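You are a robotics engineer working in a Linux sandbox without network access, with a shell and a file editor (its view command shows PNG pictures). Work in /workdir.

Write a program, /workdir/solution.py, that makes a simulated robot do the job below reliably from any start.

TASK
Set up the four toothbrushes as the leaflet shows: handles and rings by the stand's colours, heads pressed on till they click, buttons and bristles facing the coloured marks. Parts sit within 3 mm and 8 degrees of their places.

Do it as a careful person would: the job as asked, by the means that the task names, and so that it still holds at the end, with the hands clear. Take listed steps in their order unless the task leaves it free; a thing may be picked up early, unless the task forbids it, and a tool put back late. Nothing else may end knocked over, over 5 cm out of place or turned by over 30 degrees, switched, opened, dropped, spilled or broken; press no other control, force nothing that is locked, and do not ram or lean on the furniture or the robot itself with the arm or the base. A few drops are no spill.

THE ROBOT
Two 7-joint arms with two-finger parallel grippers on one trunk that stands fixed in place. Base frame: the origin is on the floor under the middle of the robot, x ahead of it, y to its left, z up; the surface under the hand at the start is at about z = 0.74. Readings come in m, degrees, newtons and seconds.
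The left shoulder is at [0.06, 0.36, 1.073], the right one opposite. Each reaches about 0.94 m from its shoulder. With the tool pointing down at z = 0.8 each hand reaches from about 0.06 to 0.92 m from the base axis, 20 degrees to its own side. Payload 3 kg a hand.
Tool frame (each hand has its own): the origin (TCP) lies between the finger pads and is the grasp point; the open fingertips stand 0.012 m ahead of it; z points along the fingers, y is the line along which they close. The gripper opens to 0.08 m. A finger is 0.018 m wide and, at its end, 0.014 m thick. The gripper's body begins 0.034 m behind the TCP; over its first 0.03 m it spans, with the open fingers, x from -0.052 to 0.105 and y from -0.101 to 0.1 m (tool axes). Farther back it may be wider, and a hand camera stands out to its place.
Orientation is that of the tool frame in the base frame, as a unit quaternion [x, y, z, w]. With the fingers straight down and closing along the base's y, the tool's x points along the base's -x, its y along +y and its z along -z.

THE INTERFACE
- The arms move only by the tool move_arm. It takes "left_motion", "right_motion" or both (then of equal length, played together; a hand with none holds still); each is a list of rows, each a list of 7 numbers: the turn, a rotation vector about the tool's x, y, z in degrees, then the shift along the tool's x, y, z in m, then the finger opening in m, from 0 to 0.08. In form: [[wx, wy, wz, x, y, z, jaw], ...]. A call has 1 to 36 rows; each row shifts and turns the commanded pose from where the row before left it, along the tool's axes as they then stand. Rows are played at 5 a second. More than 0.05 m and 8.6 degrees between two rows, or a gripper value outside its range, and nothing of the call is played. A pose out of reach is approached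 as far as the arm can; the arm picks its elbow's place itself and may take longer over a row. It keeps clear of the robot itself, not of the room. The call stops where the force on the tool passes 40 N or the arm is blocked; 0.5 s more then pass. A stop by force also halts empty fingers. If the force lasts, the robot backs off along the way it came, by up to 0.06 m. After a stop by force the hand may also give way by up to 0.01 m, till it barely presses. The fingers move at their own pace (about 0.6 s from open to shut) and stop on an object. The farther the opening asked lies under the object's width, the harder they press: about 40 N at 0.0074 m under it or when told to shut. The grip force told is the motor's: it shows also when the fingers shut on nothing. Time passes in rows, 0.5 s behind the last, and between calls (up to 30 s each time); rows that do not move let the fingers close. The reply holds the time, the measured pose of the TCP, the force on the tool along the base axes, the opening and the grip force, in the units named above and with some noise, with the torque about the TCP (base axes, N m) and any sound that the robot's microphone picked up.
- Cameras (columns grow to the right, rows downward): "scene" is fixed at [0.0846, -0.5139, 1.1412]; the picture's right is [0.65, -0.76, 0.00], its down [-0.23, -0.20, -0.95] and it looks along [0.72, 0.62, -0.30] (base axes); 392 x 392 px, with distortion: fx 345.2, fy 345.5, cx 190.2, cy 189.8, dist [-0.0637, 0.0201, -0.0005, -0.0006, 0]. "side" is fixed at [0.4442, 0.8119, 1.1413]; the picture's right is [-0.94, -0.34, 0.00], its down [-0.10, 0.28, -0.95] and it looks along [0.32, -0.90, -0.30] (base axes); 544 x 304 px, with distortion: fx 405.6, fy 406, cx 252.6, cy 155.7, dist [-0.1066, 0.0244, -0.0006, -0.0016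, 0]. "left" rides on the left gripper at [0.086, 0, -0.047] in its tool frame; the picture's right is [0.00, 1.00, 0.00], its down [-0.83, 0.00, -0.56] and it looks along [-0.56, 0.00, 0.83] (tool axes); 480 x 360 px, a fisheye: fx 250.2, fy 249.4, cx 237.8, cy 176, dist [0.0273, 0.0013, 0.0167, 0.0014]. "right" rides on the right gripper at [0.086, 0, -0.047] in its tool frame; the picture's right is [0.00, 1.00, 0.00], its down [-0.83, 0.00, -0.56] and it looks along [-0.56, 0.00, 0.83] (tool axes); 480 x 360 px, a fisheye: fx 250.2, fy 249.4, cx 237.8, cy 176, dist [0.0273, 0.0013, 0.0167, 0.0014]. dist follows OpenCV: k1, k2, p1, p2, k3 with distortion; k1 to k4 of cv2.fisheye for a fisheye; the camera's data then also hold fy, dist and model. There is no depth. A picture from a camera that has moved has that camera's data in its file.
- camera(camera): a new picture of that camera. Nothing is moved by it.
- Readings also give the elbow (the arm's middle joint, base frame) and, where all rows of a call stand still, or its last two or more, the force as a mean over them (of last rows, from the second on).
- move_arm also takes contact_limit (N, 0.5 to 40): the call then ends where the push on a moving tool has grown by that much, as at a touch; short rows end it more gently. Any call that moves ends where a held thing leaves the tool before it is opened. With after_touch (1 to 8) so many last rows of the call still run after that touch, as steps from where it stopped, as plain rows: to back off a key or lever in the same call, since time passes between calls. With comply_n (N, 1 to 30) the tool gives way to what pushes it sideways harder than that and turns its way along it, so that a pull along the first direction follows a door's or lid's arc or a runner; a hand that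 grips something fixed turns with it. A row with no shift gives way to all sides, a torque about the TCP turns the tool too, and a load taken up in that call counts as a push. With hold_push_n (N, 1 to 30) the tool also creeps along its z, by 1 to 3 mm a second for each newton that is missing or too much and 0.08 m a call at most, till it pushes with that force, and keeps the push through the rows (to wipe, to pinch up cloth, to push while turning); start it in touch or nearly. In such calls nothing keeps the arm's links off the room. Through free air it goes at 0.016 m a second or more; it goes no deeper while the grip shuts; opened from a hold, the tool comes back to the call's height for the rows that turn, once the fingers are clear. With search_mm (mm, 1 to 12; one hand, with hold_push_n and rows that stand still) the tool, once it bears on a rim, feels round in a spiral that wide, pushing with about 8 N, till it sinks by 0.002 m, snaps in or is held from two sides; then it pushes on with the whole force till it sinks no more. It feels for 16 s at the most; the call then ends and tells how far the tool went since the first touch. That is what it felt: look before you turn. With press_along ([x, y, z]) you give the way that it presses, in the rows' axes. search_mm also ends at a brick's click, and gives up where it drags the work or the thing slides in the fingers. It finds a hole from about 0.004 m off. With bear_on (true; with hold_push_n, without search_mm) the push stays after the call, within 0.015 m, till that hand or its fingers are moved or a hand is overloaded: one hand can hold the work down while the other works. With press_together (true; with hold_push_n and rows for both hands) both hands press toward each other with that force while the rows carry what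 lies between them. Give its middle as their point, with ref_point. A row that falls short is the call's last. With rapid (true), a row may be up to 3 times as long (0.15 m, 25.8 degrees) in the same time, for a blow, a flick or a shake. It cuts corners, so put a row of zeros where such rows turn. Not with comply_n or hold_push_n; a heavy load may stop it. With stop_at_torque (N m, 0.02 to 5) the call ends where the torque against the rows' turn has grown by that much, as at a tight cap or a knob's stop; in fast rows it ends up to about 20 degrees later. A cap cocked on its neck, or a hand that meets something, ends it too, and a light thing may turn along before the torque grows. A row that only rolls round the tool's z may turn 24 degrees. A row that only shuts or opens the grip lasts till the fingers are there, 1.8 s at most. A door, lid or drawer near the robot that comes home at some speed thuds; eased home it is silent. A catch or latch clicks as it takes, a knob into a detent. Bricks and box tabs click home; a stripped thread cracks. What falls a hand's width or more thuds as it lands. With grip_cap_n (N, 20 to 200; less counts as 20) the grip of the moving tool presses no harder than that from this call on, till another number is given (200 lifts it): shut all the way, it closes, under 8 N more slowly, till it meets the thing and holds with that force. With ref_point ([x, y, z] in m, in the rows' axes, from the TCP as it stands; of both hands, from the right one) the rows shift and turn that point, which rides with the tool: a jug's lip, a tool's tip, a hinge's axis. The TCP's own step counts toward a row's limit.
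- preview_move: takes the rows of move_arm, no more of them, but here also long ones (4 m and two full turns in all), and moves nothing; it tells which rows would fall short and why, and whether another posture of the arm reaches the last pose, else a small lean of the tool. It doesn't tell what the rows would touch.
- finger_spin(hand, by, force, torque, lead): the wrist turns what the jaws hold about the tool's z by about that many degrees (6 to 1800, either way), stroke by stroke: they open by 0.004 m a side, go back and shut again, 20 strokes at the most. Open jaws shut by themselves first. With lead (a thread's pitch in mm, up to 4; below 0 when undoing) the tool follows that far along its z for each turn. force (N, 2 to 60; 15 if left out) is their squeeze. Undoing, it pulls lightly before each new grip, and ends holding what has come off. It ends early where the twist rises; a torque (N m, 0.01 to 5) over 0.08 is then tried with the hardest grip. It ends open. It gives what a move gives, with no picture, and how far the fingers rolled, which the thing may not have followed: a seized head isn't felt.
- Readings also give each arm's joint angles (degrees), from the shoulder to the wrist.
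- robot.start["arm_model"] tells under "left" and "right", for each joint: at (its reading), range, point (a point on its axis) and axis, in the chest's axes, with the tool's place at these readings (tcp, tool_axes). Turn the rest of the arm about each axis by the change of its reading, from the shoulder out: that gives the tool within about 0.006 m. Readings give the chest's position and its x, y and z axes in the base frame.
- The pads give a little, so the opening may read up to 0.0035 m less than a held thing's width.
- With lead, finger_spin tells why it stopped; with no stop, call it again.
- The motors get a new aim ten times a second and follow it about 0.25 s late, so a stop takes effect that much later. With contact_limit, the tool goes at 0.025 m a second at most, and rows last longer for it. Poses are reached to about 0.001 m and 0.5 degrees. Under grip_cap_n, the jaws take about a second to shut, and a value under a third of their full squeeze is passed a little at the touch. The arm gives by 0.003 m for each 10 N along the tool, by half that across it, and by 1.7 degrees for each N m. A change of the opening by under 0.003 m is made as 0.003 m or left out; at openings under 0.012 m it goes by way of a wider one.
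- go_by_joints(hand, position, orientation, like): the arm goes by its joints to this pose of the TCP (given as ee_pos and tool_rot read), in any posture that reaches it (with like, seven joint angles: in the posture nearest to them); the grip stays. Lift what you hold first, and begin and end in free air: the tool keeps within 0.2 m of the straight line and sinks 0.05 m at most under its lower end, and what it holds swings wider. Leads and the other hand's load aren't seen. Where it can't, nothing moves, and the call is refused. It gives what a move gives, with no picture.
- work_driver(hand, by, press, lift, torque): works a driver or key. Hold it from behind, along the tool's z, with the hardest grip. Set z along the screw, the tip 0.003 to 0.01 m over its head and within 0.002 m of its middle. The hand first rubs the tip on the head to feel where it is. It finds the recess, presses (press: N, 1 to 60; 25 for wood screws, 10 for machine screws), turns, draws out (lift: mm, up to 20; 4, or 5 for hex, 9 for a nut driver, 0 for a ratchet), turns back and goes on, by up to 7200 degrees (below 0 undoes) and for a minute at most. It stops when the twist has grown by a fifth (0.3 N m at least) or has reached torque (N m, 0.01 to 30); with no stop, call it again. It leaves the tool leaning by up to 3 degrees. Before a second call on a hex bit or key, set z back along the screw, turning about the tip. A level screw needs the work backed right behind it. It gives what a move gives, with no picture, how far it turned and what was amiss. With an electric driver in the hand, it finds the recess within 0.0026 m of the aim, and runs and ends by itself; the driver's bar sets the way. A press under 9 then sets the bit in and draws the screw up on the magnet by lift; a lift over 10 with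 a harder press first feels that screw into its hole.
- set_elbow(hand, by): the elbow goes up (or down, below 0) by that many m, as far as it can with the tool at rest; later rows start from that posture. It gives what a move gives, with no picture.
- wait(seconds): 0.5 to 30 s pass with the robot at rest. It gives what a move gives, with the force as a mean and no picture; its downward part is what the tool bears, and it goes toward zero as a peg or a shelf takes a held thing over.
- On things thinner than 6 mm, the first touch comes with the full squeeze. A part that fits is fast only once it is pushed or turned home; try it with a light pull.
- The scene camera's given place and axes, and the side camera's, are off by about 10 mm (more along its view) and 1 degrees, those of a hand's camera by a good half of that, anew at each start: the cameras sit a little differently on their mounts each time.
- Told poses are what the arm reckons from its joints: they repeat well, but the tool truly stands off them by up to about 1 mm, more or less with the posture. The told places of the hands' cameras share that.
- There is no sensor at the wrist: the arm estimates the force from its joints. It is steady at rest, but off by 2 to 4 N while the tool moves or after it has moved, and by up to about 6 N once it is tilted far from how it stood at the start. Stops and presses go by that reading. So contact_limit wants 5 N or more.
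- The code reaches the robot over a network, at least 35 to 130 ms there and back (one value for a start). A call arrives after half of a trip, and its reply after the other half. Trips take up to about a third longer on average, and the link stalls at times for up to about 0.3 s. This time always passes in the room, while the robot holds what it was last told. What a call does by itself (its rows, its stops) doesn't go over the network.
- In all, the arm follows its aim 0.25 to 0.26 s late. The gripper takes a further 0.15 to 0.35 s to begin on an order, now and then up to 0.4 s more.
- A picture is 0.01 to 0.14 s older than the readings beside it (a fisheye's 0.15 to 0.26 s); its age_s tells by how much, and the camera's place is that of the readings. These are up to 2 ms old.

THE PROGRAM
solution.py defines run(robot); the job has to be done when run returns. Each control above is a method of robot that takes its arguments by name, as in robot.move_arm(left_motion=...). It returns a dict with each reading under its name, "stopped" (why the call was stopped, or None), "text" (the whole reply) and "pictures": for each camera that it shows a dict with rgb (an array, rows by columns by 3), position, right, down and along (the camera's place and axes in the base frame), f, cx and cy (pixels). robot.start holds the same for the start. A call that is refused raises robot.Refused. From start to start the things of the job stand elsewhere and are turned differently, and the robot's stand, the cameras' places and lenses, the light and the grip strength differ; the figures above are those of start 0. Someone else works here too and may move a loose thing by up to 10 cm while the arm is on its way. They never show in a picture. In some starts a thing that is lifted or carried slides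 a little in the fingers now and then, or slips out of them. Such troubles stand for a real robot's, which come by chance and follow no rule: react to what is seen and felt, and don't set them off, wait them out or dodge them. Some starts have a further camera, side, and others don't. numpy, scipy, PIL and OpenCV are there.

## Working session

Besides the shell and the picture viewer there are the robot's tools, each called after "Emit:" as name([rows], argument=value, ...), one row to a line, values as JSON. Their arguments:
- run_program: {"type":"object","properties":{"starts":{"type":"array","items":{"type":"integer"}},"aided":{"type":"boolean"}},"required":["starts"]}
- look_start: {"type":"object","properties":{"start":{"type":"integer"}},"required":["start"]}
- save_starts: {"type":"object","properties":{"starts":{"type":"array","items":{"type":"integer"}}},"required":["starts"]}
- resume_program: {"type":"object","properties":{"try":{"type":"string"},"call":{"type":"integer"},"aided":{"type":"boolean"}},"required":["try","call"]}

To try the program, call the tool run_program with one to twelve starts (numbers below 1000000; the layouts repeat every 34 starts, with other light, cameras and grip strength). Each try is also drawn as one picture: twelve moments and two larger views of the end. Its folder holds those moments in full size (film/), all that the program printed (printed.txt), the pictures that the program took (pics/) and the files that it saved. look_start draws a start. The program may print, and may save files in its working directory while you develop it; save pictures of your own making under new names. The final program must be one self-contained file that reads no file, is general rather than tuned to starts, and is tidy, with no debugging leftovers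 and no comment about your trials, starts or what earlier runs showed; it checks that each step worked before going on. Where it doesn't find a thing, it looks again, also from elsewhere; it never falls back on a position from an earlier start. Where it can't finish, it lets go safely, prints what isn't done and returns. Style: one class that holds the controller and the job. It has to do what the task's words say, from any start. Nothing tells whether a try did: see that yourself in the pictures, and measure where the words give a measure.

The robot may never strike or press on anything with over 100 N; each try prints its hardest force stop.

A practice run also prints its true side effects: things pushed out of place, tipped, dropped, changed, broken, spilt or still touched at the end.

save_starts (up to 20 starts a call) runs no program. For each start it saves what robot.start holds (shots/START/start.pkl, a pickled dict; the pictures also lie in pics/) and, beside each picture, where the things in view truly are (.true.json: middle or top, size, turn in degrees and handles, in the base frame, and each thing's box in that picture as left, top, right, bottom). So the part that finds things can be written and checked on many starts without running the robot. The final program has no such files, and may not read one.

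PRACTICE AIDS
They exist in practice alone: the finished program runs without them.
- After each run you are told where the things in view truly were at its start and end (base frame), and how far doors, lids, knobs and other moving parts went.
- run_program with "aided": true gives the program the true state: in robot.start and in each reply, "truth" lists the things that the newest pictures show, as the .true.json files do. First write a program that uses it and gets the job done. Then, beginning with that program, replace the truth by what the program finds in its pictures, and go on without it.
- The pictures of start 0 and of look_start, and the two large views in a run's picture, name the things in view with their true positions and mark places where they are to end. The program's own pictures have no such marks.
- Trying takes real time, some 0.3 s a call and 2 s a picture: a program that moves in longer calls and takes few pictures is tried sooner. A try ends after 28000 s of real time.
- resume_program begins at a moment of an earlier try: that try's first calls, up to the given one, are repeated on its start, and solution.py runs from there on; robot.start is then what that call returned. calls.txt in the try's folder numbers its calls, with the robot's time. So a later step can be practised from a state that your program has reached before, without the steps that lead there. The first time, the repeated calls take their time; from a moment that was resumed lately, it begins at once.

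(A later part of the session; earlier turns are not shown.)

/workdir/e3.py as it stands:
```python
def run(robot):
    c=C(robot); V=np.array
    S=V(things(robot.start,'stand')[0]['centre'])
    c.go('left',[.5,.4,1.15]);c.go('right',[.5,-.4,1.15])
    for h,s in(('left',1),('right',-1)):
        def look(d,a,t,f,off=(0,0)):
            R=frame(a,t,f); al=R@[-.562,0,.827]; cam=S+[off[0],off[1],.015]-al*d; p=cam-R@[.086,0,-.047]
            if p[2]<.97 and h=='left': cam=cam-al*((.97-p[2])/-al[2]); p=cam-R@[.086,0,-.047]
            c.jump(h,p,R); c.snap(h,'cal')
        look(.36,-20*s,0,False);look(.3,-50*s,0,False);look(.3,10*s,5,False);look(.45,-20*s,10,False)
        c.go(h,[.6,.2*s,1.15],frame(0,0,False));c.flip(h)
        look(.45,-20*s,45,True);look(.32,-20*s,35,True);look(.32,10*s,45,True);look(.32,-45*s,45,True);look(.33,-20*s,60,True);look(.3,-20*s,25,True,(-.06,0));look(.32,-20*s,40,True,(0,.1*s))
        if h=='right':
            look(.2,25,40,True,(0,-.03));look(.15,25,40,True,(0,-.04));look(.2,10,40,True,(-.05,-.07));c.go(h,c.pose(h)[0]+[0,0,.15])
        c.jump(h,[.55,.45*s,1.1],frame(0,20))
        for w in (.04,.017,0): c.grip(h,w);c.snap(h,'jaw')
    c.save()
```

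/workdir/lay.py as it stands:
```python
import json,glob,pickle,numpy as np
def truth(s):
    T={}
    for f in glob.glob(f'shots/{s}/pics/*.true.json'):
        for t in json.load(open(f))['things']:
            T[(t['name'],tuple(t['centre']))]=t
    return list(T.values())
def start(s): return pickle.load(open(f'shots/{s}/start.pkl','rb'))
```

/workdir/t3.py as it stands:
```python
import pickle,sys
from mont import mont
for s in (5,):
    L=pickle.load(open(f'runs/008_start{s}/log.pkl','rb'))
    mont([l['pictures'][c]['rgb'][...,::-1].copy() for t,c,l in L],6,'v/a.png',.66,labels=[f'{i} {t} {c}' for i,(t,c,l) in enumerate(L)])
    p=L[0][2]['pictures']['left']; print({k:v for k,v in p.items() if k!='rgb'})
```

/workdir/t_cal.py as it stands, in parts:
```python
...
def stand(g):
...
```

View /workdir/v/a.png

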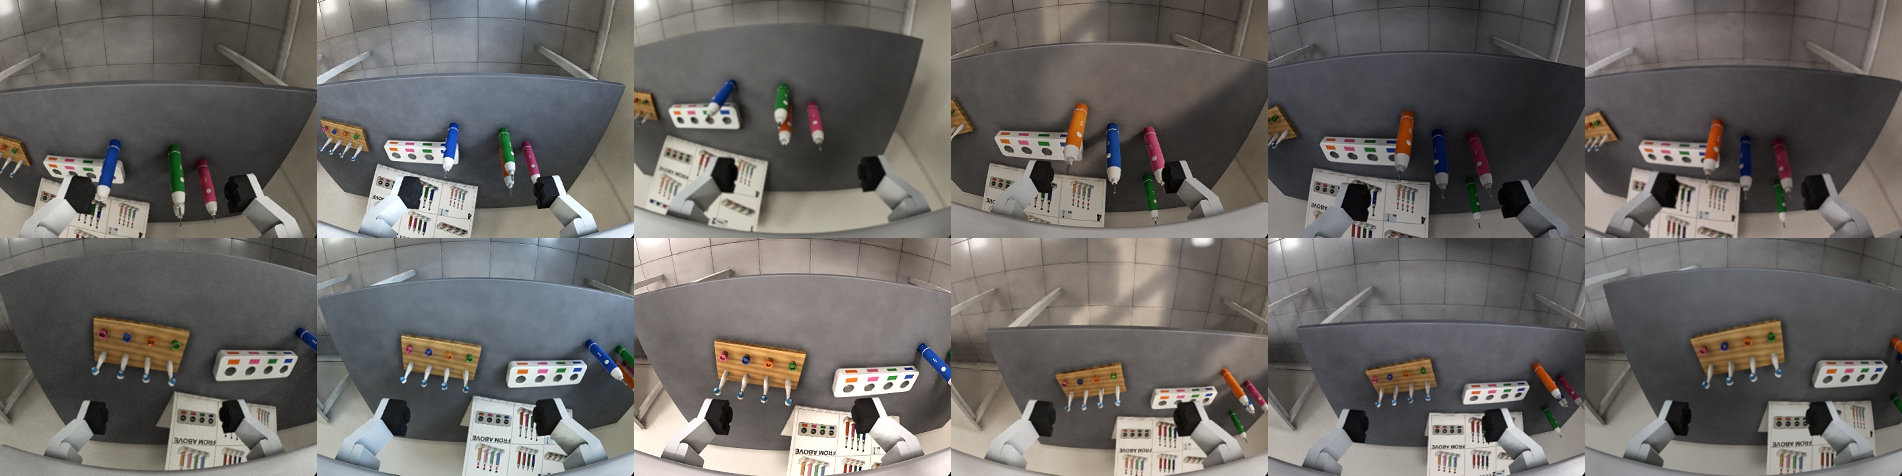

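```bash
mkdir -p /workdir/src /workdir/old; cd /workdir; mv e1.py e2.py e3.py t2.py t3.py old/; cat > src/a_head.py <<'E'
"""Sets up four toothbrushes in their stand: first the handles, then the rings, then the heads."""
from functools import lru_cache
from types import SimpleNamespace as Record

import cv2
import numpy as np
from scipy.optimize import least_squares
from scipy.spatial.transform import Rotation

HANDS = ("left", "right")
COLOURS = ("blue", "green", "pink", "orange")
UP = np.array([0.0, 0.0, 1.0])
TABLE = 0.74

# The stand has its origin in the middle of its top; its x points from the wells to the marks.
STAND_SIZE = np.array([0.076, 0.244, 0.030])
STAND_PLACES = (np.arange(4) - 1.5) * 0.058
WELL_X, WELL_DEPTH = -0.008, 0.022
MARK_X, MARK_SIZE = 0.022, (0.0148, 0.0298)
BOARD_SIZE = np.array([0.11, 0.2, 0.014])

# A part has its origin in the middle of its foot, z along it and x toward its button or bristles.
#   profile: (height, radius) pairs        grasps: (tilt of the tool, height of the TCP) pairs
#   width: between the pads                opening: of the fingers when they come and go
#   seat: height of its foot on a handle   depth: how far it is lifted to come off its place
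KINDS = {
    "handle": Record(
        profile=[(0, .014), (.06, .014), (.124, .0129), (.146, .0098), (.148, .005), (.155, .005),
                 (.1551, .002), (.175, .002)],
        grasps=[(20, .146), (30, .143), (40, .141), (50, .138)], width=.025, opening=.044, depth=.022),
    "ring": Record(
        profile=[(0, .0085), (.008, .0085)],
        grasps=[(20, .010), (30, .011), (40, .011)], width=.017, opening=.032, seat=.148, depth=.027),
    "head": Record(
        profile=[(0, .007), (.012, .007), (.025, .0064), (.04, .0045), (.05, .0035), (.059, .0035),
                 (.066, .0066), (.072, .003)],
        grasps=[(20, .051), (30, .051), (40, .051)], width=.008, opening=.034, seat=.156, depth=.019),
}

# The gripper as boxes in the tool's axes (x, |y| and z ranges); a finger's y counts from its pad.
FINGER_BOXES = np.array([[(-.009, .009), (0, .014), (-.012, .012)],
                         [(-.011, .011), (0, .026), (-.034, -.012)]])
BODY_BOXES = np.array([[(-.022, .022), (-.104, .104), (-.045, -.034)],
                       [(-.032, .032), (-.104, .104), (-.100, -.040)],
                       [(-.052, -.03), (-.017, .017), (-.080, -.043)],
                       [(.066, .108), (-.022, .022), (-.075, -.034)],
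                       [(.030, .088), (-.012, .012), (-.095, -.060)],
                       [(-.045, .045), (-.090, .090), (-.135, -.100)]])
CAMERA_PLACE = np.array([0.086, 0.0, -0.047])
CAMERA_AXES = np.array([[0, 1, 0], [-0.82708, 0, -0.56208], [-0.56208, 0, 0.82708]])

AZIMUTH_STEP = 5
AZIMUTHS = np.arange(-90, 91, AZIMUTH_STEP)
TURNS = 360 // AZIMUTH_STEP
REGRASP_COST = 2.0


class Trouble(Exception):
    """A step did not go as planned."""


def unit(v):
    return v / (np.linalg.norm(v, axis=-1, keepdims=True) + 1e-12)


def wrap(degrees):
    return (degrees + 180) % 360 - 180


def heading(v):
    return np.degrees(np.arctan2(v[..., 1], v[..., 0]))


def yawed(degrees):
    return Rotation.from_euler("z", degrees, degrees=True).as_matrix()


def tool_axes(azimuth, tilt):
    """Fingers down and leaning toward the azimuth, with the camera on top."""
    angles = np.stack(np.broadcast_arrays(azimuth, 180 - np.asarray(tilt)), -1)
    return Rotation.from_euler("ZY", angles, degrees=True).as_matrix() * [-1, -1, 1]


def part_balls(kind, foot, axes):
    """Balls (x, y, z, radius) that together fill a part."""
    heights, radii = np.transpose(KINDS[kind].profile)
    h = np.linspace(radii[0] / 2, heights[-1] - min(radii[-1], .004), 1 + int(heights[-1] / .009))
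    balls = np.c_[foot + h[:, None] * axes[:, 2], np.interp(h, heights, radii)]
    if kind == "head":
        balls = np.r_[balls, [[*(foot + axes @ [.006, 0, .066]), .0066]]]
    return balls


def slab_balls(slab):
    """Balls that cover the top of a box, given by the middle of its top, its axes and its size."""
    radius = 0.012
    x, y = np.meshgrid(*[np.linspace(-1, 1, 1 + int(s / .015)) * (s / 2 - .007) for s in slab.size[:2]])
    local = np.c_[x.ravel(), y.ravel(), np.full(x.size, -radius)]
    return np.c_[slab.top + local @ slab.axes.T, np.full(x.size, radius)]


E
cat > src/b_motion.py <<'E'
class ToothbrushJob:
    def __init__(self, robot):
        self.robot = robot
        self.now = robot.start
        self.arms = {hand: self.arm_model(hand) for hand in HANDS}
        self.jaw = {hand: 0.08 for hand in HANDS}
        self.mount = {hand: np.zeros(6) for hand in HANDS}
        self.parked = set()
        self.held = None
        self.stand = None
        self.board = None
        self.parts = []
        self.reaches = {}

    # ------------------------------------------------------------------ kinematics

    def arm_model(self, hand):
        start = self.robot.start
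        model = start["arm_model"][hand]
        chest, axes = np.array(start["chest position"]), np.array(start["chest axes"])
        joint_axes = unit(np.array(model["axis"]) @ axes)
        return Record(at=np.radians(model["at"]), limits=np.radians(model["range"]), axes=joint_axes,
                      points=np.array(model["point"]) @ axes + chest,
                      skews=np.cross(np.eye(3), joint_axes[:, None]),
                      tcp=np.array(model["tcp"]) @ axes + chest,
                      tool=Rotation.from_matrix((np.array(model["tool_axes"]) @ axes).T).as_matrix(),
                      side=1 if hand == "left" else -1)

    def forward(self, hand, q):
        """The tool's pose and the joints' points and axes for each row of joint angles."""
        arm = self.arms[hand]
        turn, shift = np.tile(np.eye(3), (len(q), 1, 1)), np.zeros((len(q), 3))
        points, axes = np.zeros((2, len(q), 7, 3))
        for i, skew in enumerate(arm.skews):
            points[:, i], axes[:, i] = turn @ arm.points[i] + shift, turn @ arm.axes[i]
            angle = (q[:, i] - arm.at[i])[:, None, None]
            turn = turn @ (np.eye(3) + np.sin(angle) * skew + (1 - np.cos(angle)) * (skew @ skew))
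            shift = points[:, i] - turn @ arm.points[i]
        return Record(p=turn @ arm.tcp + shift, R=turn @ arm.tool, points=points, axes=axes)

    def inverse(self, hand, p, R, near=None):
        """Joint angles for each pose, with the elbow up or near a given posture, and which ones reach."""
        arm = self.arms[hand]
        p = np.atleast_2d(p)
        R = np.broadcast_to(R, (len(p), 3, 3))
        low, high = arm.limits[:, 0] + 0.1, arm.limits[:, 1] - 0.1
        low[3] = np.radians(29)
        if near is None:
            bearing = heading(p - arm.points[0])
            rest = np.tile([0.0, 30, 0, 90, 0, 30, 0], (len(p), 1))
            rest[:, 0] = -arm.side * bearing
            rest[:, 6] = (arm.side * (heading(R[:, :, 1]) - 90 - bearing) + 225) % 360 - 225
            rest = np.radians(rest)
        else:
            rest = np.tile(near, (len(p), 1))
        q = np.clip(rest, low, high)
        pull = np.array([.1, .1, .5, .1, 1, .1, .1])
        for stiffness in np.geomspace(3e-3, 2e-6, 24):
            at = self.forward(hand, q)
            twist = Rotation.from_matrix(R @ at.R.transpose(0, 2, 1)).as_rotvec()
            error = np.c_[p - at.p, 0.3 * twist]
            jacobian = np.concatenate([np.cross(at.axes, at.p[:, None] - at.points), 0.3 * at.axes], 2)
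            slope = (jacobian @ error[..., None])[..., 0] + stiffness * pull * (rest - q)
            stuck = ((q <= low) & (slope < 0)) | ((q >= high) & (slope > 0))
            damping = (2 * stiffness * pull + 1e-4 + 1e3 * stuck)[:, None] * np.eye(7)
            step = np.linalg.solve(jacobian @ jacobian.transpose(0, 2, 1) + damping, slope[..., None])[..., 0]
            q = np.clip(q + step / np.maximum(1, np.abs(step).max(1, keepdims=True) / 0.35), low, high)
        return q, np.linalg.norm(error, axis=1) < 4e-4

    def pose(self, hand):
        return np.array(self.now[hand + "_ee_pos"]), Rotation.from_quat(self.now[hand + "_tool_rot"]).as_matrix()

    def joints(self, hand):
        return np.radians(self.now[hand + "_joint angles"])

    # ------------------------------------------------------------------ clearance

    def obstacles(self, leave_out=()):
        """Balls that fill all that is known to stand on the table."""
        balls = [slab_balls(slab) for slab in (self.stand, self.board) if slab]
        balls += [part_balls(part.kind, part.foot, part.axes) for part in self.parts
                  if part.foot is not None and not any(part is other for other in leave_out)]
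        return np.concatenate(balls + [np.zeros((0, 4))])

    @staticmethod
    def gaps(at, opening, balls, load=None):
        """For each posture, the smallest gap between the balls and the arm with its load."""
        if not len(balls):
            return np.ones(len(at.p))
        local = (balls[:, :3] - at.p[:, None]) @ at.R
        gap = np.ones(local.shape[:2])
        for ball in [] if load is None else load:
            gap = np.minimum(gap, np.linalg.norm(local - ball[:3], axis=2) - ball[3])
        local[..., 1] = np.abs(local[..., 1])
        for box in np.r_[FINGER_BOXES + [[0], [opening / 2], [0]], BODY_BOXES]:
            gap = np.minimum(gap, np.linalg.norm(local - np.clip(local, box[:, 0], box[:, 1]), axis=2))
        wrist, across, along = at.points[:, 5], at.axes[:, 5], at.R[:, :, 2]
        for a, b, radius in ((at.p - .17 * along, at.p - .25 * along, .05), (at.points[:, 3], wrist, .065),
                             (wrist - .07 * across, wrist + .07 * across, .06)):
            link, offset = (b - a)[:, None], balls[:, :3] - a[:, None]
            share = np.clip((offset * link).sum(2) / (link * link).sum(2), 0, 1)
            gap = np.minimum(gap, np.linalg.norm(offset - share[..., None] * link, axis=2) - radius)
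        return (gap - balls[:, 3]).min(1)

    @staticmethod
    def headroom(at, opening, load=None):
        """For each posture, the height of the arm's or its load's lowest point over the table."""
        boxes = np.r_[FINGER_BOXES + [[0], [opening / 2], [0]], BODY_BOXES]
        down = at.R[:, 2].copy()
        down[:, 1] = -np.abs(down[:, 1])
        lowest = (boxes * down[:, None, :, None]).min(3).sum(2).min(1)
        if load is not None:
            lowest = np.minimum(lowest, (at.R[:, 2] @ load[:, :3].T - load[:, 3]).min(1))
        wrist = at.points[:, 5, 2] - .06 - .07 * np.abs(at.axes[:, 5, 2])
        return np.minimum(at.p[:, 2] + lowest, wrist) - TABLE

    def clearance(self, hand, q):
        """For each posture, the room around the arm and what it holds."""
        held = self.held if self.held and self.held.hand == hand else None
        load = part_balls(held.part.kind, held.foot, held.axes) if held else None
        at, opening = self.forward(hand, q), self.now[hand + "_width"]
        balls = self.obstacles([held.part] if held else [])
        return np.minimum(self.gaps(at, opening, balls, load), self.headroom(at, opening, load))

    # ------------------------------------------------------------------ motion

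    def play(self, hand, rows, **options):
        for i in range(0, len(rows), 36):
            self.now = self.robot.move_arm(**{hand + "_motion": rows[i:i + 36]}, **options)
            if self.now["stopped"]:
                break
        return self.now["stopped"]

    def slide(self, hand, p, R=None, step=0.025, **options):
        """Moves the tool along a straight line; returns why it stopped early, if it did."""
        start, axes = self.pose(hand)
        twist = np.zeros(3) if R is None else Rotation.from_matrix(axes.T @ R).as_rotvec()
        count = int(max(1, np.ceil(np.linalg.norm(p - start) / step), np.ceil(np.linalg.norm(twist) / 0.1)))
        rows = []
        for _ in range(count):
            rows.append([*np.degrees(twist / count).tolist(), *((p - start) @ axes / count).tolist(), self.jaw[hand]])
            axes = axes @ Rotation.from_rotvec(twist / count).as_matrix()
        return self.play(hand, rows, **options)

    def set_jaw(self, hand, opening):
        self.jaw[hand] = opening
        self.play(hand, [[0, 0, 0, 0, 0, 0, opening]])

    def stations(self, hand, p, R, near):
        """Poses above and behind a pose that the tool reaches from it along a free straight line."""
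        inward = unit((self.arms[hand].points[0] - p) * [1, 1, 0])
        offsets = np.array([rise * UP + back * inward for rise in (0, .03, .06, .1, .14, .19, .25)
                            for back in (0, .04, .1)])
        q, reached = self.inverse(hand, p + offsets, R, near)
        needed = min(0.012, self.clearance(hand, q[:1])[0] - 0.001)
        return [Record(p=p + offset, q=end, cost=np.linalg.norm(offset))
                for offset, end, ok in zip(offsets, q, reached)
                if ok and self.clearance(hand, np.linspace(q[0], end, 7)).min() >= needed]

    def travel(self, hand, p, R):
        """Takes the tool to a pose by a way that passes clear of everything on the table."""
        self.park("right" if hand == "left" else "left")
        self.swing(hand, p, R)
        self.parked.discard(hand)

    def swing(self, hand, p, R):
        goal, reached = self.inverse(hand, p, R)
        if not reached[0]:
            raise Trouble("a pose is out of reach")
        ends = self.stations(hand, p, R, goal[0])
        for _ in range(4):
            starts = self.stations(hand, *self.pose(hand), self.joints(hand))
            ways = sorted(((a, b) for a in starts for b in ends), key=lambda way: way[0].cost + way[1].cost)
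            way = next(((a, b) for a, b in ways
                        if self.clearance(hand, np.linspace(a.q, b.q, 24)).min() > 0.022), None)
            if way is None:
                break
            if way[0].cost > 0:
                self.slide(hand, way[0].p)
                continue
            self.now = self.robot.go_by_joints(hand=hand, position=way[1].p.tolist(),
                                               orientation=Rotation.from_matrix(R).as_quat().tolist(),
                                               like=np.degrees(way[1].q).tolist())
            if self.now["stopped"] or (way[1].cost > 0 and self.slide(hand, p, R)):
                raise Trouble("the arm was stopped on its way")
            return
        raise Trouble("there is no free way")

    def park(self, hand):
        if hand not in self.parked:
            side = self.arms[hand].side
            self.swing(hand, np.array([0.52, 0.5 * side, 1.12]), tool_axes(15 * side, 20))
            self.parked.add(hand)

E
cat > src/c_plan.py <<'E'
    # ------------------------------------------------------------------ planning

    def reach(self, kind, foot):
        """Postures and their costs for each hand, grasp and azimuth at an upright part's place."""
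        key = (kind, *np.round(foot / 0.003))
        if key not in self.reaches:
            shape, tables = KINDS[kind], []
            tilt, height = np.repeat(shape.grasps, len(AZIMUTHS), 0).T
            azimuth = np.tile(AZIMUTHS, len(shape.grasps))
            p, R = foot + height[:, None] * UP, tool_axes(azimuth, tilt)
            for hand in HANDS:
                q, reached = self.inverse(hand, p, R)
                above, reached_above = self.inverse(hand, p + 0.06 * UP, R)
                bend, wrist = np.degrees(np.minimum(q, above)[:, [3, 5]].T)
                cost = ((np.maximum(0, 50 - bend) / 16) ** 2 + (np.maximum(0, 5 - wrist) / 20) ** 2
                        + (q[:, 2] / 1.3) ** 2 + (q[:, 4] / 1.3) ** 2 + ((tilt - 33) / 30) ** 2)
                at = self.forward(hand, q)
                free = reached & reached_above & (self.headroom(at, shape.opening) > 0.0005)
                tables.append(Record(at=at, cost=np.where(free, cost, np.inf)))
            self.reaches[key] = tables
        return self.reaches[key]

    def grasp_gaps(self, kind, foot, balls):
        balls = balls[np.linalg.norm(balls[:, :2] - foot[:2], axis=1) < 0.4]
        return np.concatenate([self.gaps(table.at, KINDS[kind].opening, balls) for table in self.reach(kind, foot)])

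    def grasp_costs(self, kind, foot, gaps):
        """Costs by hand and grasp (rows) and by azimuth (columns)."""
        cost = np.concatenate([table.cost for table in self.reach(kind, foot)])
        cost = cost + 3 * np.maximum(0, 1 - gaps / 0.012) ** 2
        return np.where(gaps > 0.0015, cost, np.inf).reshape(-1, len(AZIMUTHS))

    def spare_places(self, part):
        """Free spots in front of the stand where a part can be set down on its way."""
        balls = self.obstacles([part])
        spots = [(self.stand.top + self.stand.axes @ [x, y, 0]) * [1, 1, 0] + TABLE * UP
                 for x in (0.11, 0.16) for y in np.arange(-0.18, 0.19, 0.06)]
        spots = [spot for spot in spots if np.linalg.norm(balls[:, :2] - spot[:2], axis=1).min() > 0.055]
        return sorted(spots, key=lambda spot: abs(spot[1]) + abs(spot[0] - 0.7))[:3]

    @staticmethod
    def route(costs, turn, round_part, turns_in_seat):
        """The cheapest chain of regrasps from the first place to the last that turns a part by `turn` steps.

        Gives its cost and its first link: the next place, the hand-and-grasp row and both azimuth columns.
        """
        last, columns = len(costs) - 1, np.arange(len(AZIMUTHS))
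        change = (columns - columns[:, None]) % TURNS
        pairs = {(a, b): costs[a][:, :, None] + costs[b][:, None] + REGRASP_COST + 0.01 * abs(columns - columns[:, None])
                 for a in range(last + turns_in_seat) for b in range(last + 1)
                 if a == b or b == last or (a == 0 and a < last)}
        rest = (np.arange(TURNS)[:, None] - np.arange(TURNS)) % TURNS
        links = {}
        for key, pair in pairs.items():
            links[key] = np.full(TURNS, np.inf)
            np.minimum.at(links[key], change.ravel(), pair.min(0).ravel())
        to_go = np.full((last + 1, TURNS), np.inf)
        to_go[last, slice(None) if round_part else 0] = 0
        for _ in range(3):
            for (a, b), link in links.items():
                to_go[a] = np.minimum(to_go[a], (link + to_go[b][rest]).min(1))
        totals = {b: pair + to_go[b][(turn - change) % TURNS] for (a, b), pair in pairs.items() if a == 0}
        best = min(totals, key=lambda b: totals[b].min())
        return totals[best].min(), best, *np.unravel_index(totals[best].argmin(), totals[best].shape)

    def plan(self, parts):
        """The first move of the cheapest order in which these upright parts can be brought to their seats."""
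        kind, facing = parts[0].kind, heading(self.stand.axes[:, 0])
        seats = [self.seat(part) for part in parts]
        now = [part_balls(kind, part.foot, part.axes) for part in parts]
        later = [part_balls(kind, seat, self.stand.axes) for seat in seats]
        places, gaps = [], []
        for part, seat in zip(parts, seats):
            spots = [part.foot] if self.is_seated(part) else [part.foot, *self.spare_places(part), seat]
            fixed = self.obstacles([*parts, *self.brush(part)])
            places.append(spots)
            gaps.append([[self.grasp_gaps(kind, spot, balls) for balls in [*now, *later, fixed]] for spot in spots])

        @lru_cache(None)
        def best(done):
            options = []
            for i in set(range(len(parts))) - done:
                present = [j + len(parts) * (j in done) for j in range(len(parts)) if j != i] + [-1]
                costs = [self.grasp_costs(kind, spot, np.min([gap[j] for j in present], 0))
                         for spot, gap in zip(places[i], gaps[i])]
                turn = wrap(facing - heading(parts[i].axes[:, 0]))
                cost, *link = self.route(costs, round(turn / AZIMUTH_STEP), kind == "ring", kind == "handle")
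                total = min(cost, 100 - 10 * len(done)) + best(done | {i})[0]
                options.append((total + 1e3 * (np.isinf(cost) and not done), cost, i, turn, link))
            return min(options, default=(0,))

        total, cost, i, turn, (place, row, first, second) = best(frozenset())
        if np.isinf(cost):
            raise Trouble(f"no hand can take a {kind} to its seat")
        grasps = KINDS[kind].grasps
        tilt, height = grasps[row % len(grasps)]
        spare = wrap(turn - AZIMUTHS[second] + AZIMUTHS[first])
        spare = spare if abs(spare) <= AZIMUTH_STEP / 2 and kind != "ring" else 0
        return Record(part=parts[i], hand=HANDS[row // len(grasps)], tilt=tilt, height=height,
                      pick=AZIMUTHS[first] - spare / 2, put=AZIMUTHS[second] + spare / 2, foot=places[i][place],
                      to_seat=place == len(places[i]) - 1, in_place=place == 0, cost=cost, total=total)

    def brush(self, part):
        """The parts that are already seated where this one belongs."""
        return [other for other in self.parts if other.colour == part.colour and self.is_seated(other)]

    def handle(self, colour):
        return next(part for part in self.parts if part.kind == "handle" and part.colour == colour)

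    def seat(self, part):
        """Where the middle of a part's foot belongs."""
        if part.kind == "handle":
            y = STAND_PLACES[self.stand.colours.index(part.colour)]
            return self.stand.top + self.stand.axes @ [WELL_X, y, -WELL_DEPTH]
        handle = self.handle(part.colour)
        return handle.foot + handle.axes[:, 2] * KINDS[part.kind].seat

    def is_seated(self, part):
        if part.foot is None or part.colour is None or self.handle(part.colour).foot is None:
            return False
        return np.linalg.norm(part.foot - self.seat(part)) < 0.004

E
cat > src/t_plan.py <<'E'
import sys,time; sys.path.insert(0,'/workdir')
exec(''.join(open('/workdir/src/'+f).read() for f in ('a_head.py','b_motion.py','c_plan.py')))
from lay import truth,start
def world(J,T):
    for t in T:
        n=t['name']; c=np.array(t['centre']); A=yawed(t['yaw']-90)
        if 'stand' in n: J.stand=Record(top=np.r_[c[:2],.77],axes=A,size=STAND_SIZE,colours=list(COLOURS))
        elif 'board' in n: J.board=Record(top=np.r_[c[:2],.754],axes=A,size=BOARD_SIZE)
        elif 'leaf' not in n:
            k='handle' if 'handle' in n else 'ring' if 'ring' in n else 'head'
            f=np.r_[c[:2],t['foot_top_z'][0]]-(A[:,0]*.0023 if k=='head' else 0)
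            J.parts.append(Record(kind=k,colour=n.split()[0] if k!='head' else None,foot=f,axes=A))
    for p,c in zip(sorted([p for p in J.parts if p.kind=='head'],key=lambda p:-p.foot[1]),COLOURS): p.colour=c
if __name__=='__main__':
  for s in map(int,sys.argv[1:]):
    J=ToothbrushJob(Record(start=start(s))); world(J,truth(s)); out=[]; t0=time.time()
    for kind in KINDS:
        for it in range(12):
            todo=[p for p in J.parts if p.kind==kind and not(J.is_seated(p) and (kind=='ring' or abs(wrap(heading(p.axes[:,0])-180))<1))]
            if not todo: break
            try: m=J.plan(todo)
            except Trouble as e: out.append('FAIL '+str(e)); break
            m.part.foot=m.foot; m.part.axes=yawed(m.put-m.pick)@m.part.axes
            out.append(f"{m.part.colour[0]}{m.hand[0].upper()}{m.tilt}{'=' if m.in_place else '>' if m.to_seat else '~'}{m.pick:.0f}/{m.put:.0f}({m.cost:.1f})")
        out.append('|')
    print(s,len(out)-3,' '.join(out),'%.0fs'%(time.time()-t0),flush=True)
E
cd /workdir; time python3 src/t_plan.py 0 6 8
```

```text
0 12 bR30>91/34(2.2) gL30>-6/36(2.4) pL20>56/40(2.5) oL30>-5/35(2.2) | gL30>-10/-15(2.6) pR30>50/15(3.1) oL30>-35/-10(2.9) bR30>-25/10(3.2) | oR30>50/30(2.3) bR40>-35/-5(2.7) gR20>60/55(3.7) pR30>-10/0(2.5) | 9s
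6 14 oL30>-20/25(2.3) bL30>15/-30(2.2) pL30>1/-41(2.2) gL50~5/65(7.2) gL20>35/0(3.1) | gL30>-30/-15(2.6) pR30>55/15(3.0) oR30>-15/10(2.9) FAIL no hand can take a ring to its seat | bL30>-26/-19(2.0) oR30>84/41(2.3) gR30~-90/-90(4.4) gL30>84/56(2.3) pR40>14/1(3.3) | 9s
8 13 bL30>10/-16(2.3) gL30>9/66(2.2) pL30>90/46(2.4) oL40>-1/41(2.4) | oL30>-25/-10(2.7) pL30>-25/-10(2.7) gL30>-25/-15(2.7) bL30>-25/-15(2.6) | oR30>30/26(2.2) pR30~25/35(4.2) pL30>-40/-24(2.1) bL40>-50/-4(2.5) gL40>-16/-4(3.0) | 10s
real	0m28.985s
user	0m26.560s
sys	0m2.141s
```

```bash
cd /workdir; python3 - <<'E'
import re
s=open('src/a_head.py').read()
s=s.replace("grasps=[(20, .146), (30, .143), (40, .141), (50, .138)]","grasps=[(20, .146, .4), (30, .143, 0), (40, .141, 0), (50, .138, .4)]")
s=s.replace("grasps=[(20, .010), (30, .011), (40, .011)]","grasps=[(20, .010, .3), (30, .011, 0), (40, .011, 0), (25, .0156, 2), (38, .016, 2)]")
s=s.replace("grasps=[(20, .051), (30, .051), (40, .051)]","grasps=[(20, .051, .2), (30, .051, 0), (40, .051, .1)]")
s=s.replace("grasps: (tilt of the tool, height of the TCP) pairs","grasps: (tool's tilt, TCP's height, extra cost)")
open('src/a_head.py','w').write(s)
s=open('src/c_plan.py').read()
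s=s.replace("tilt, height = np.repeat","tilt, height, extra = np.repeat")
s=s.replace("""                cost = ((np.maximum(0, 50 - bend) / 16) ** 2 + (np.maximum(0, 5 - wrist) / 20) ** 2
                        + (q[:, 2] / 1.3) ** 2 + (q[:, 4] / 1.3) ** 2 + ((tilt - 33) / 30) ** 2)
""","""                bearing = heading(foot - self.arms[hand].points[0])
                cost = ((np.maximum(0, 50 - bend) / 16) ** 2 + (np.maximum(0, 5 - wrist) / 20) ** 2
                        + ((azimuth - bearing) / 55) ** 2 + (bearing / 50) ** 2 + extra)
""")
s=s.replace("tilt, height = grasps[row % len(grasps)]","tilt, height, _ = grasps[row % len(grasps)]")
open('src/c_plan.py','w').write(s)
E
(python3 src/t_plan.py $(seq 0 16) > /tmp/p1.txt &  python3 src/t_plan.py $(seq 17 33) > /tmp/p2.txt; wait); cat /tmp/p1.txt /tmp/p2.txt
```

```text
0 12 pL40>-40/-56(3.2) gL30>-50/-10(3.3) bL30>11/-46(2.9) oL30>-25/15(3.4) | pR30>35/15(3.6) oR30>-10/20(3.4) gL30>-40/-15(3.6) bR30>-25/10(4.0) | oR30>30/10(2.6) bL40>-35/-5(3.5) gR20>40/35(4.4) pR30>-10/0(3.1) | 11s
1 12 pL30>-5/-30(2.7) oR40>19/41(2.9) gL40>-60/-10(3.6) bL30>-10/-34(2.4) | gR30>-30/10(3.9) pR30>35/15(3.6) oR30>-35/15(3.7) bR30>-25/10(4.4) | oR30>29/6(2.7) gR20>44/36(4.4) pR20>-6/1(3.0) bR30>-26/1(3.4) | 11s
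2 12 pL30>-9/-31(2.7) gL30>-31/-9(3.0) bL30>-30/-34(2.7) oL30>-26/11(3.3) | gL30>-20/-15(3.8) pR30>55/15(4.0) oR30>-5/25(4.1) bL30>5/-10(4.3) | bL30>-20/-20(2.7) gL20>-25/-60(4.5) oR30>55/5(3.2) pR20>25/5(3.6) | 11s
3 12 oL30>-26/-24(2.6) pL30>0/-35(2.5) gL40>-34/-6(3.4) bL30>-39/-36(2.9) | bR30>20/10(2.8) gR30>-20/10(2.8) pR30>15/15(2.4) oR30>35/20(2.5) | oR30>50/0(3.2) gR20>70/35(5.3) bR30>10/10(3.2) pR30>20/0(2.7) | 8s
4 12 pL30>-14/-10(2.5) gL30>-24/-16(2.6) bL30>-26/-34(2.4) oR40>31/14(3.2) | gL30>-40/-15(3.6) pR30>50/15(3.6) oR30>-25/15(3.7) bL40>-20/-20(3.9) | oR30>40/6(2.7) bL30>-36/-20(2.7) pR20>50/46(4.6) gR30>20/0(3.4) | 10s
5 12 bL30>0/-20(2.2) oL30>-10/-30(2.4) pL30>6/-41(2.6) gL30>-50/0(4.2) | gL30>-30/-15(3.7) bR30>30/10(3.7) pR30>15/15(3.2) oR30>35/25(3.3) | gR20>64/16(5.8) bL30>-31/-44(3.1) oR30>64/1(3.8) pR30>34/1(3.2) | 10s
6 16 bL30>20/-25(2.4) oL30>-40/5(2.9) pL30>1/-41(2.4) gL50~5/10(8.1) gL30>-20/0(3.4) | pR30>30/20(3.5) gL30>-30/-15(3.3) bR25~15/25(12.9) oR30>30/30(3.4) bL25>-25/-15(6.5) | oR30>44/1(3.1) pR30~44/31(5.4) pL30>-25/-25(2.5) gR30~44/16(5.3) gL30>-25/-25(2.5) bL30>-31/-24(2.6) | 12s
7 12 oL30>-40/0(3.1) pL30>-34/-41(2.9) gL40>-54/-10(3.7) bL30>10/-50(2.9) | gL30>-40/-15(3.8) pR30>55/15(3.9) oR30>-25/20(3.9) bL30>-15/-20(4.0) | oR30>46/14(2.8) bL30>-40/-20(2.8) gL20>-44/-60(4.5) pR20>0/-0(3.3) | 11s
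8 13 pL30>34/-10(2.6) oL40>-26/16(3.0) gL30>-66/-9(4.1) bL30>10/-16(2.4) | oL40>-25/-10(3.4) pL40>-25/-10(3.5) gL40>-25/-15(3.2) bL40>-25/-20(3.3) | oR30>30/26(2.6) pR30~10/30(5.1) pL30>-30/-24(2.5) bL40>-50/-4(3.0) gL40>-16/-4(3.8) | 11s
9 12 oL30>-30/-5(2.7) pL30>-30/-40(2.8) gL30>-34/-16(2.7) bL30>10/-40(2.6) | gL40>-25/-15(3.5) pR30>40/15(3.7) oR30>-25/20(3.4) bR30>-25/10(4.0) | oR30>25/20(2.6) gR20>30/40(4.2) bR40>-40/5(4.3) pR30>-25/0(3.2) | 10s
10 12 oL30>-15/-20(2.3) pL30>0/-36(2.3) gL30>-29/-11(3.0) bL30>-10/-34(2.4) | pR30>30/15(3.3) oR30>30/30(3.3) gL30>-35/-15(3.4) bR40>50/15(5.5) | bL30>-0/-10(2.9) oR30>60/0(3.6) pR20>74/46(5.5) gR30>50/6(3.9) | 11s
11 12 pL30>-26/-34(2.7) gL30>-26/-14(2.6) bL30>-26/-34(2.4) oL30>-20/10(3.2) | oR30>-20/20(3.8) pL40>-20/-10(4.2) gL30>-40/-15(3.6) bL30>-35/-20(3.8) | oR30>40/30(2.8) bL30>-55/-15(2.9) gR20>30/35(4.2) pR30>-20/0(3.5) | 10sTraceback (most recent call last):
  File "/workdir/src/t_plan.py", line 19, in <module>
    todo=[p for p in J.parts if p.kind==kind and not(J.is_seated(p) and (kind=='ring' or abs(wrap(heading(p.axes[:,0])-180))<1))]
                                                     ~~~~~~~~~~~^^^
  File "<string>", line 417, in is_seated
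  File "<string>", line 409, in seat
AttributeError: 'NoneType' object has no attribute 'colours'
Traceback (most recent call last):
  File "/workdir/src/t_plan.py", line 19, in <module>
    todo=[p for p in J.parts if p.kind==kind and not(J.is_seated(p) and (kind=='ring' or abs(wrap(heading(p.axes[:,0])-180))<1))]
                                                     ~~~~~~~~~~~^^^
  File "<string>", line 417, in is_seated
  File "<string>", line 409, in seat
AttributeError: 'NoneType' object has no attribute 'colours'
```

```bash
cd /workdir; python3 -c "
from lay import *
print([(s,len(truth(s))) for s in range(34) if len(truth(s))!=15])
for s in (12,17): print([t['name'] for t in truth(s)])
"; ls shots/12/pics
```

```text
[(0, 14), (1, 14), (2, 14), (3, 13), (5, 14), (6, 14), (7, 14), (8, 14), (10, 14), (11, 14), (12, 12), (14, 14), (15, 13), (16, 14), (17, 13), (19, 14), (20, 14), (21, 14), (22, 13), (23, 14), (24, 14), (26, 14), (27, 14), (28, 14), (29, 13), (30, 13), (31, 14), (32, 14), (33, 14)]
['blue toothbrush handle', 'blue marker ring', 'green toothbrush handle', 'green marker ring', 'pink toothbrush handle', 'pink marker ring', 'orange toothbrush handle', 'orange marker ring', 'brush head', 'brush head', 'brush head', 'brush head']
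['blue toothbrush handle', 'blue marker ring', 'green toothbrush handle', 'green marker ring', 'pink toothbrush handle', 'pink marker ring', 'orange toothbrush handle', 'orange marker ring', 'brush head', 'brush head', 'brush head', 'brush head', 'brush head board']
000_left.json
000_left.png
000_left.true.json
000_right.json
000_right.png
000_right.true.json
000_scene.json
000_scene.png
000_scene.true.json
000_side.json
000_side.png
000_side.true.json
```

Emit:
save_starts(starts=[37,46,49,51,56,63,64,80,85,114,119])

```text
shots/37: start.pkl, pics/000_scene.true.json, pics/000_right.true.json, pics/000_left.true.json, pics/000_side.true.json
shots/46: start.pkl, pics/000_scene.true.json, pics/000_right.true.json, pics/000_left.true.json, pics/000_side.true.json
shots/49: start.pkl, pics/000_scene.true.json, pics/000_right.true.json, pics/000_left.true.json, pics/000_side.true.json
shots/51: start.pkl, pics/000_scene.true.json, pics/000_right.true.json, pics/000_left.true.json, pics/000_side.true.json
shots/56: start.pkl, pics/000_scene.true.json, pics/000_right.true.json, pics/000_left.true.json, pics/000_side.true.json
shots/63: start.pkl, pics/000_scene.true.json, pics/000_right.true.json, pics/000_left.true.json, pics/000_side.true.json
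shots/64: start.pkl, pics/000_scene.true.json, pics/000_right.true.json, pics/000_left.true.json, pics/000_side.true.json
shots/80: start.pkl, pics/000_scene.true.json, pics/000_right.true.json, pics/000_left.true.json, pics/000_side.true.json
shots/85: start.pkl, pics/000_scene.true.json, pics/000_right.true.json, pics/000_left.true.json, pics/000_side.true.json
shots/114: start.pkl, pics/000_scene.true.json, pics/000_right.true.json, pics/000_left.true.json, pics/000_side.true.json
shots/119: start.pkl, pics/000_scene.true.json, pics/000_right.true.json, pics/000_left.true.json, pics/000_side.true.json
```

```bash
cd /workdir; cat > lay.py <<'E'
import json,glob,pickle,numpy as np
def truth(s):
    T={}
    for k in range(s%34,140,34):
      for f in glob.glob(f'/workdir/shots/{k}/pics/*.true.json'):
        for t in json.load(open(f))['things']:
            T[(t['name'],tuple(t['centre']))]=t
    return list(T.values())
def start(s): return pickle.load(open(f'/workdir/shots/{s}/start.pkl','rb'))
E
python3 -c "
from lay import *
for s in range(34):
    n=[t['name'] for t in truth(s)]
    if len(n)!=15: print(s,len(n),[k for k in ('leaflet','brush head board','toothbrush charging stand') if k not in n],end='; ')
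"
```

```text
0 14 ['leaflet']; 1 14 ['leaflet']; 2 14 ['leaflet']; 3 14 ['leaflet']; 5 14 ['leaflet']; 6 17 ['leaflet']; 7 14 ['leaflet']; 8 14 ['leaflet']; 10 14 ['leaflet']; 11 14 ['leaflet']; 12 22 ['leaflet']; 14 14 ['leaflet']; 15 18 ['leaflet']; 16 14 ['leaflet']; 17 14 ['leaflet']; 19 14 ['leaflet']; 20 14 ['leaflet']; 21 14 ['leaflet']; 22 14 ['leaflet']; 23 14 ['leaflet']; 24 14 ['leaflet']; 26 14 ['leaflet']; 27 14 ['leaflet']; 28 14 ['leaflet']; 29 17 ['leaflet', 'brush head board']; 30 18 ['leaflet']; 31 14 ['leaflet']; 32 14 ['leaflet']; 33 14 ['leaflet']; 
```

```bash
cd /workdir; python3 -c "
from lay import *
for s in (6,12):
    print(sorted((t['name'][:12],t['centre'],t['yaw']) for t in truth(s)))
"
```

```text
[('blue marker ', [0.737, -0.255, 0.768], -77.0), ('blue toothbr', [0.774, 0.297, 0.828], -45.0), ('brush head', [0.767, -0.145, 0.79], -97.0), ('brush head', [0.767, -0.144, 0.79], -97.0), ('brush head', [0.779, -0.194, 0.79], -62.0), ('brush head', [0.79, -0.242, 0.79], -77.0), ('brush head', [0.802, -0.292, 0.79], -47.0), ('brush head b', [0.759, -0.224, 0.754], -77.0), ('green marker', [0.714, -0.158, 0.768], -77.0), ('green marker', [0.714, -0.157, 0.768], -77.0), ('green toothb', [0.98, 0.417, 0.828], -115.0), ('orange marke', [0.726, -0.206, 0.768], -77.0), ('orange tooth', [0.722, 0.228, 0.828], -135.0), ('pink marker ', [0.749, -0.304, 0.768], -77.0), ('pink marker ', [0.749, -0.303, 0.768], -77.0), ('pink toothbr', [0.785, 0.387, 0.828], -48.0), ('toothbrush c', [0.828, 0.1, 0.755], -90.0)]
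[('blue marker ', [0.698, -0.147, 0.768], -88.0), ('blue marker ', [0.698, -0.146, 0.768], -88.0), ('blue toothbr', [0.721, 0.37, 0.828], -31.0), ('blue toothbr', [0.721, 0.371, 0.828], -31.0), ('brush head', [0.749, -0.045, 0.79], -108.0), ('brush head', [0.749, -0.044, 0.79], -108.0), ('brush head', [0.751, -0.096, 0.79], -73.0), ('brush head', [0.751, -0.095, 0.79], -73.0), ('brush head', [0.752, -0.145, 0.79], -88.0), ('brush head', [0.753, -0.196, 0.79], -58.0), ('brush head', [0.754, -0.196, 0.79], -58.0), ('brush head b', [0.725, -0.121, 0.754], -88.0), ('green marker', [0.695, -0.047, 0.768], -88.0), ('green marker', [0.695, -0.046, 0.768], -88.0), ('green toothb', [0.96, 0.486, 0.828], -96.0), ('orange marke', [0.696, -0.097, 0.768], -88.0), ('orange marke', [0.696, -0.096, 0.768], -88.0), ('orange tooth', [0.749, 0.25, 0.828], -97.0), ('pink marker ', [0.699, -0.197, 0.768], -88.0), ('pink marker ', [0.699, -0.196, 0.768], -88.0), ('pink toothbr', [0.808, 0.461, 0.828], -90.0), ('toothbrush c', [0.828, 0.15, 0.755], -90.0)]
```

```bash
cd /workdir; df -h . | tail -1; ls runs/008_start5 runs/008_start5/pics | head -30; du -sh runs/008_start5/*; head -12 runs/008_start5/calls.txt; python3 - <<'E'
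s=open('/workdir/lay.py').read()
s=s.replace("T[(t['name'],tuple(t['centre']))]=t","if not any(n==t['name'] and np.linalg.norm(np.subtract(c,t['centre']))<.005 for n,c in T): T[(t['name'],tuple(t['centre']))]=t")
open('/workdir/lay.py','w').write(s)
E
(python3 src/t_plan.py $(seq 12 22) > /tmp/p1.txt &  python3 src/t_plan.py $(seq 23 33) > /tmp/p2.txt; wait); cat /tmp/p1.txt /tmp/p2.txt | awk '{print $1,$2}' | tr '\n' ';'; grep -h -E 'FAIL|=|~' /tmp/p1.txt /tmp/p2.txt
```

```text
/dev/vda        252G  1.9G   80G   3% /
runs/008_start5:
calls.txt
film
film.png
log.pkl
pics
printed.txt
solution.py

runs/008_start5/pics:
000_left.json
000_left.png
000_right.json
000_right.png
000_scene.json
000_scene.png
000_side.json
000_side.png
006_left.json
006_left.png
010_left.json
010_left.png
014_left.json
014_left.png
017_left.json
017_left.png
024_left.json
024_left.png
027_left.json
027_left.png
4.0K	runs/008_start5/calls.txt
2.2M	runs/008_start5/film
1.2M	runs/008_start5/film.png
16M	runs/008_start5/log.pkl
8.1M	runs/008_start5/pics
8.0K	runs/008_start5/printed.txt
8.0K	runs/008_start5/solution.py
1 2.4 s move_arm
2 5.0 s move_arm
3 9.5 s go_by_joints
4 10.6 s wait
5 10.7 s camera
6 15.8 s go_by_joints
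7 17.0 s wait
8 17.1 s camera
9 23.9 s go_by_joints
10 25.0 s wait
11 25.1 s camera
12 26.9 s go_by_joints
12 12;13 12;14 13;15 12;16 12;17 12;18 12;19 12;20 12;21 14;22 12;23 12;24 12;25 12;26 12;27 12;28 12;29 12;30 12;31 12;32 12;33 13;14 13 pL30>1/-26(2.3) gL30>-11/-14(2.4) bL30>1/-36(2.7) oL40>30/10(3.4) | gL30>-30/-15(3.5) pR30>30/15(3.5) oR30>-15/20(3.6) bL40>-25/-20(6.3) | bL30>-29/-21(2.7) gL30~-40/-40(6.4) gR40>56/29(3.3) oR30>46/4(2.9) pR30>11/-1(3.1) | 11s
21 14 oL30>-10/-20(2.3) gL40>-30/0(2.7) bL30>24/-40(2.8) pL30>-10/0(3.4) | gL30>-30/-15(3.4) pR30>45/20(3.9) oR30>-15/25(3.5) bL40>-35/-20(3.7) | oR30>34/16(2.7) pR30~25/30(5.2) pL30>-31/-24(2.6) gR30~24/21(5.1) gL30>-25/-25(2.5) bL30>-51/-19(2.8) | 11s
33 13 pL30>-10/0(2.4) gL40>-14/-11(2.5) bL30>-20/-15(2.3) oL40>-25/5(3.4) | oL40>-15/-10(3.5) pL40>-15/-10(3.6) gL30>-30/-15(3.2) bL40>-15/-15(3.3) | bL30>-44/-11(2.6) oR40>46/29(3.0) pR30~21/34(5.1) pL30>-35/-35(2.5) gL30>-4/-6(3.2) | 11s
```

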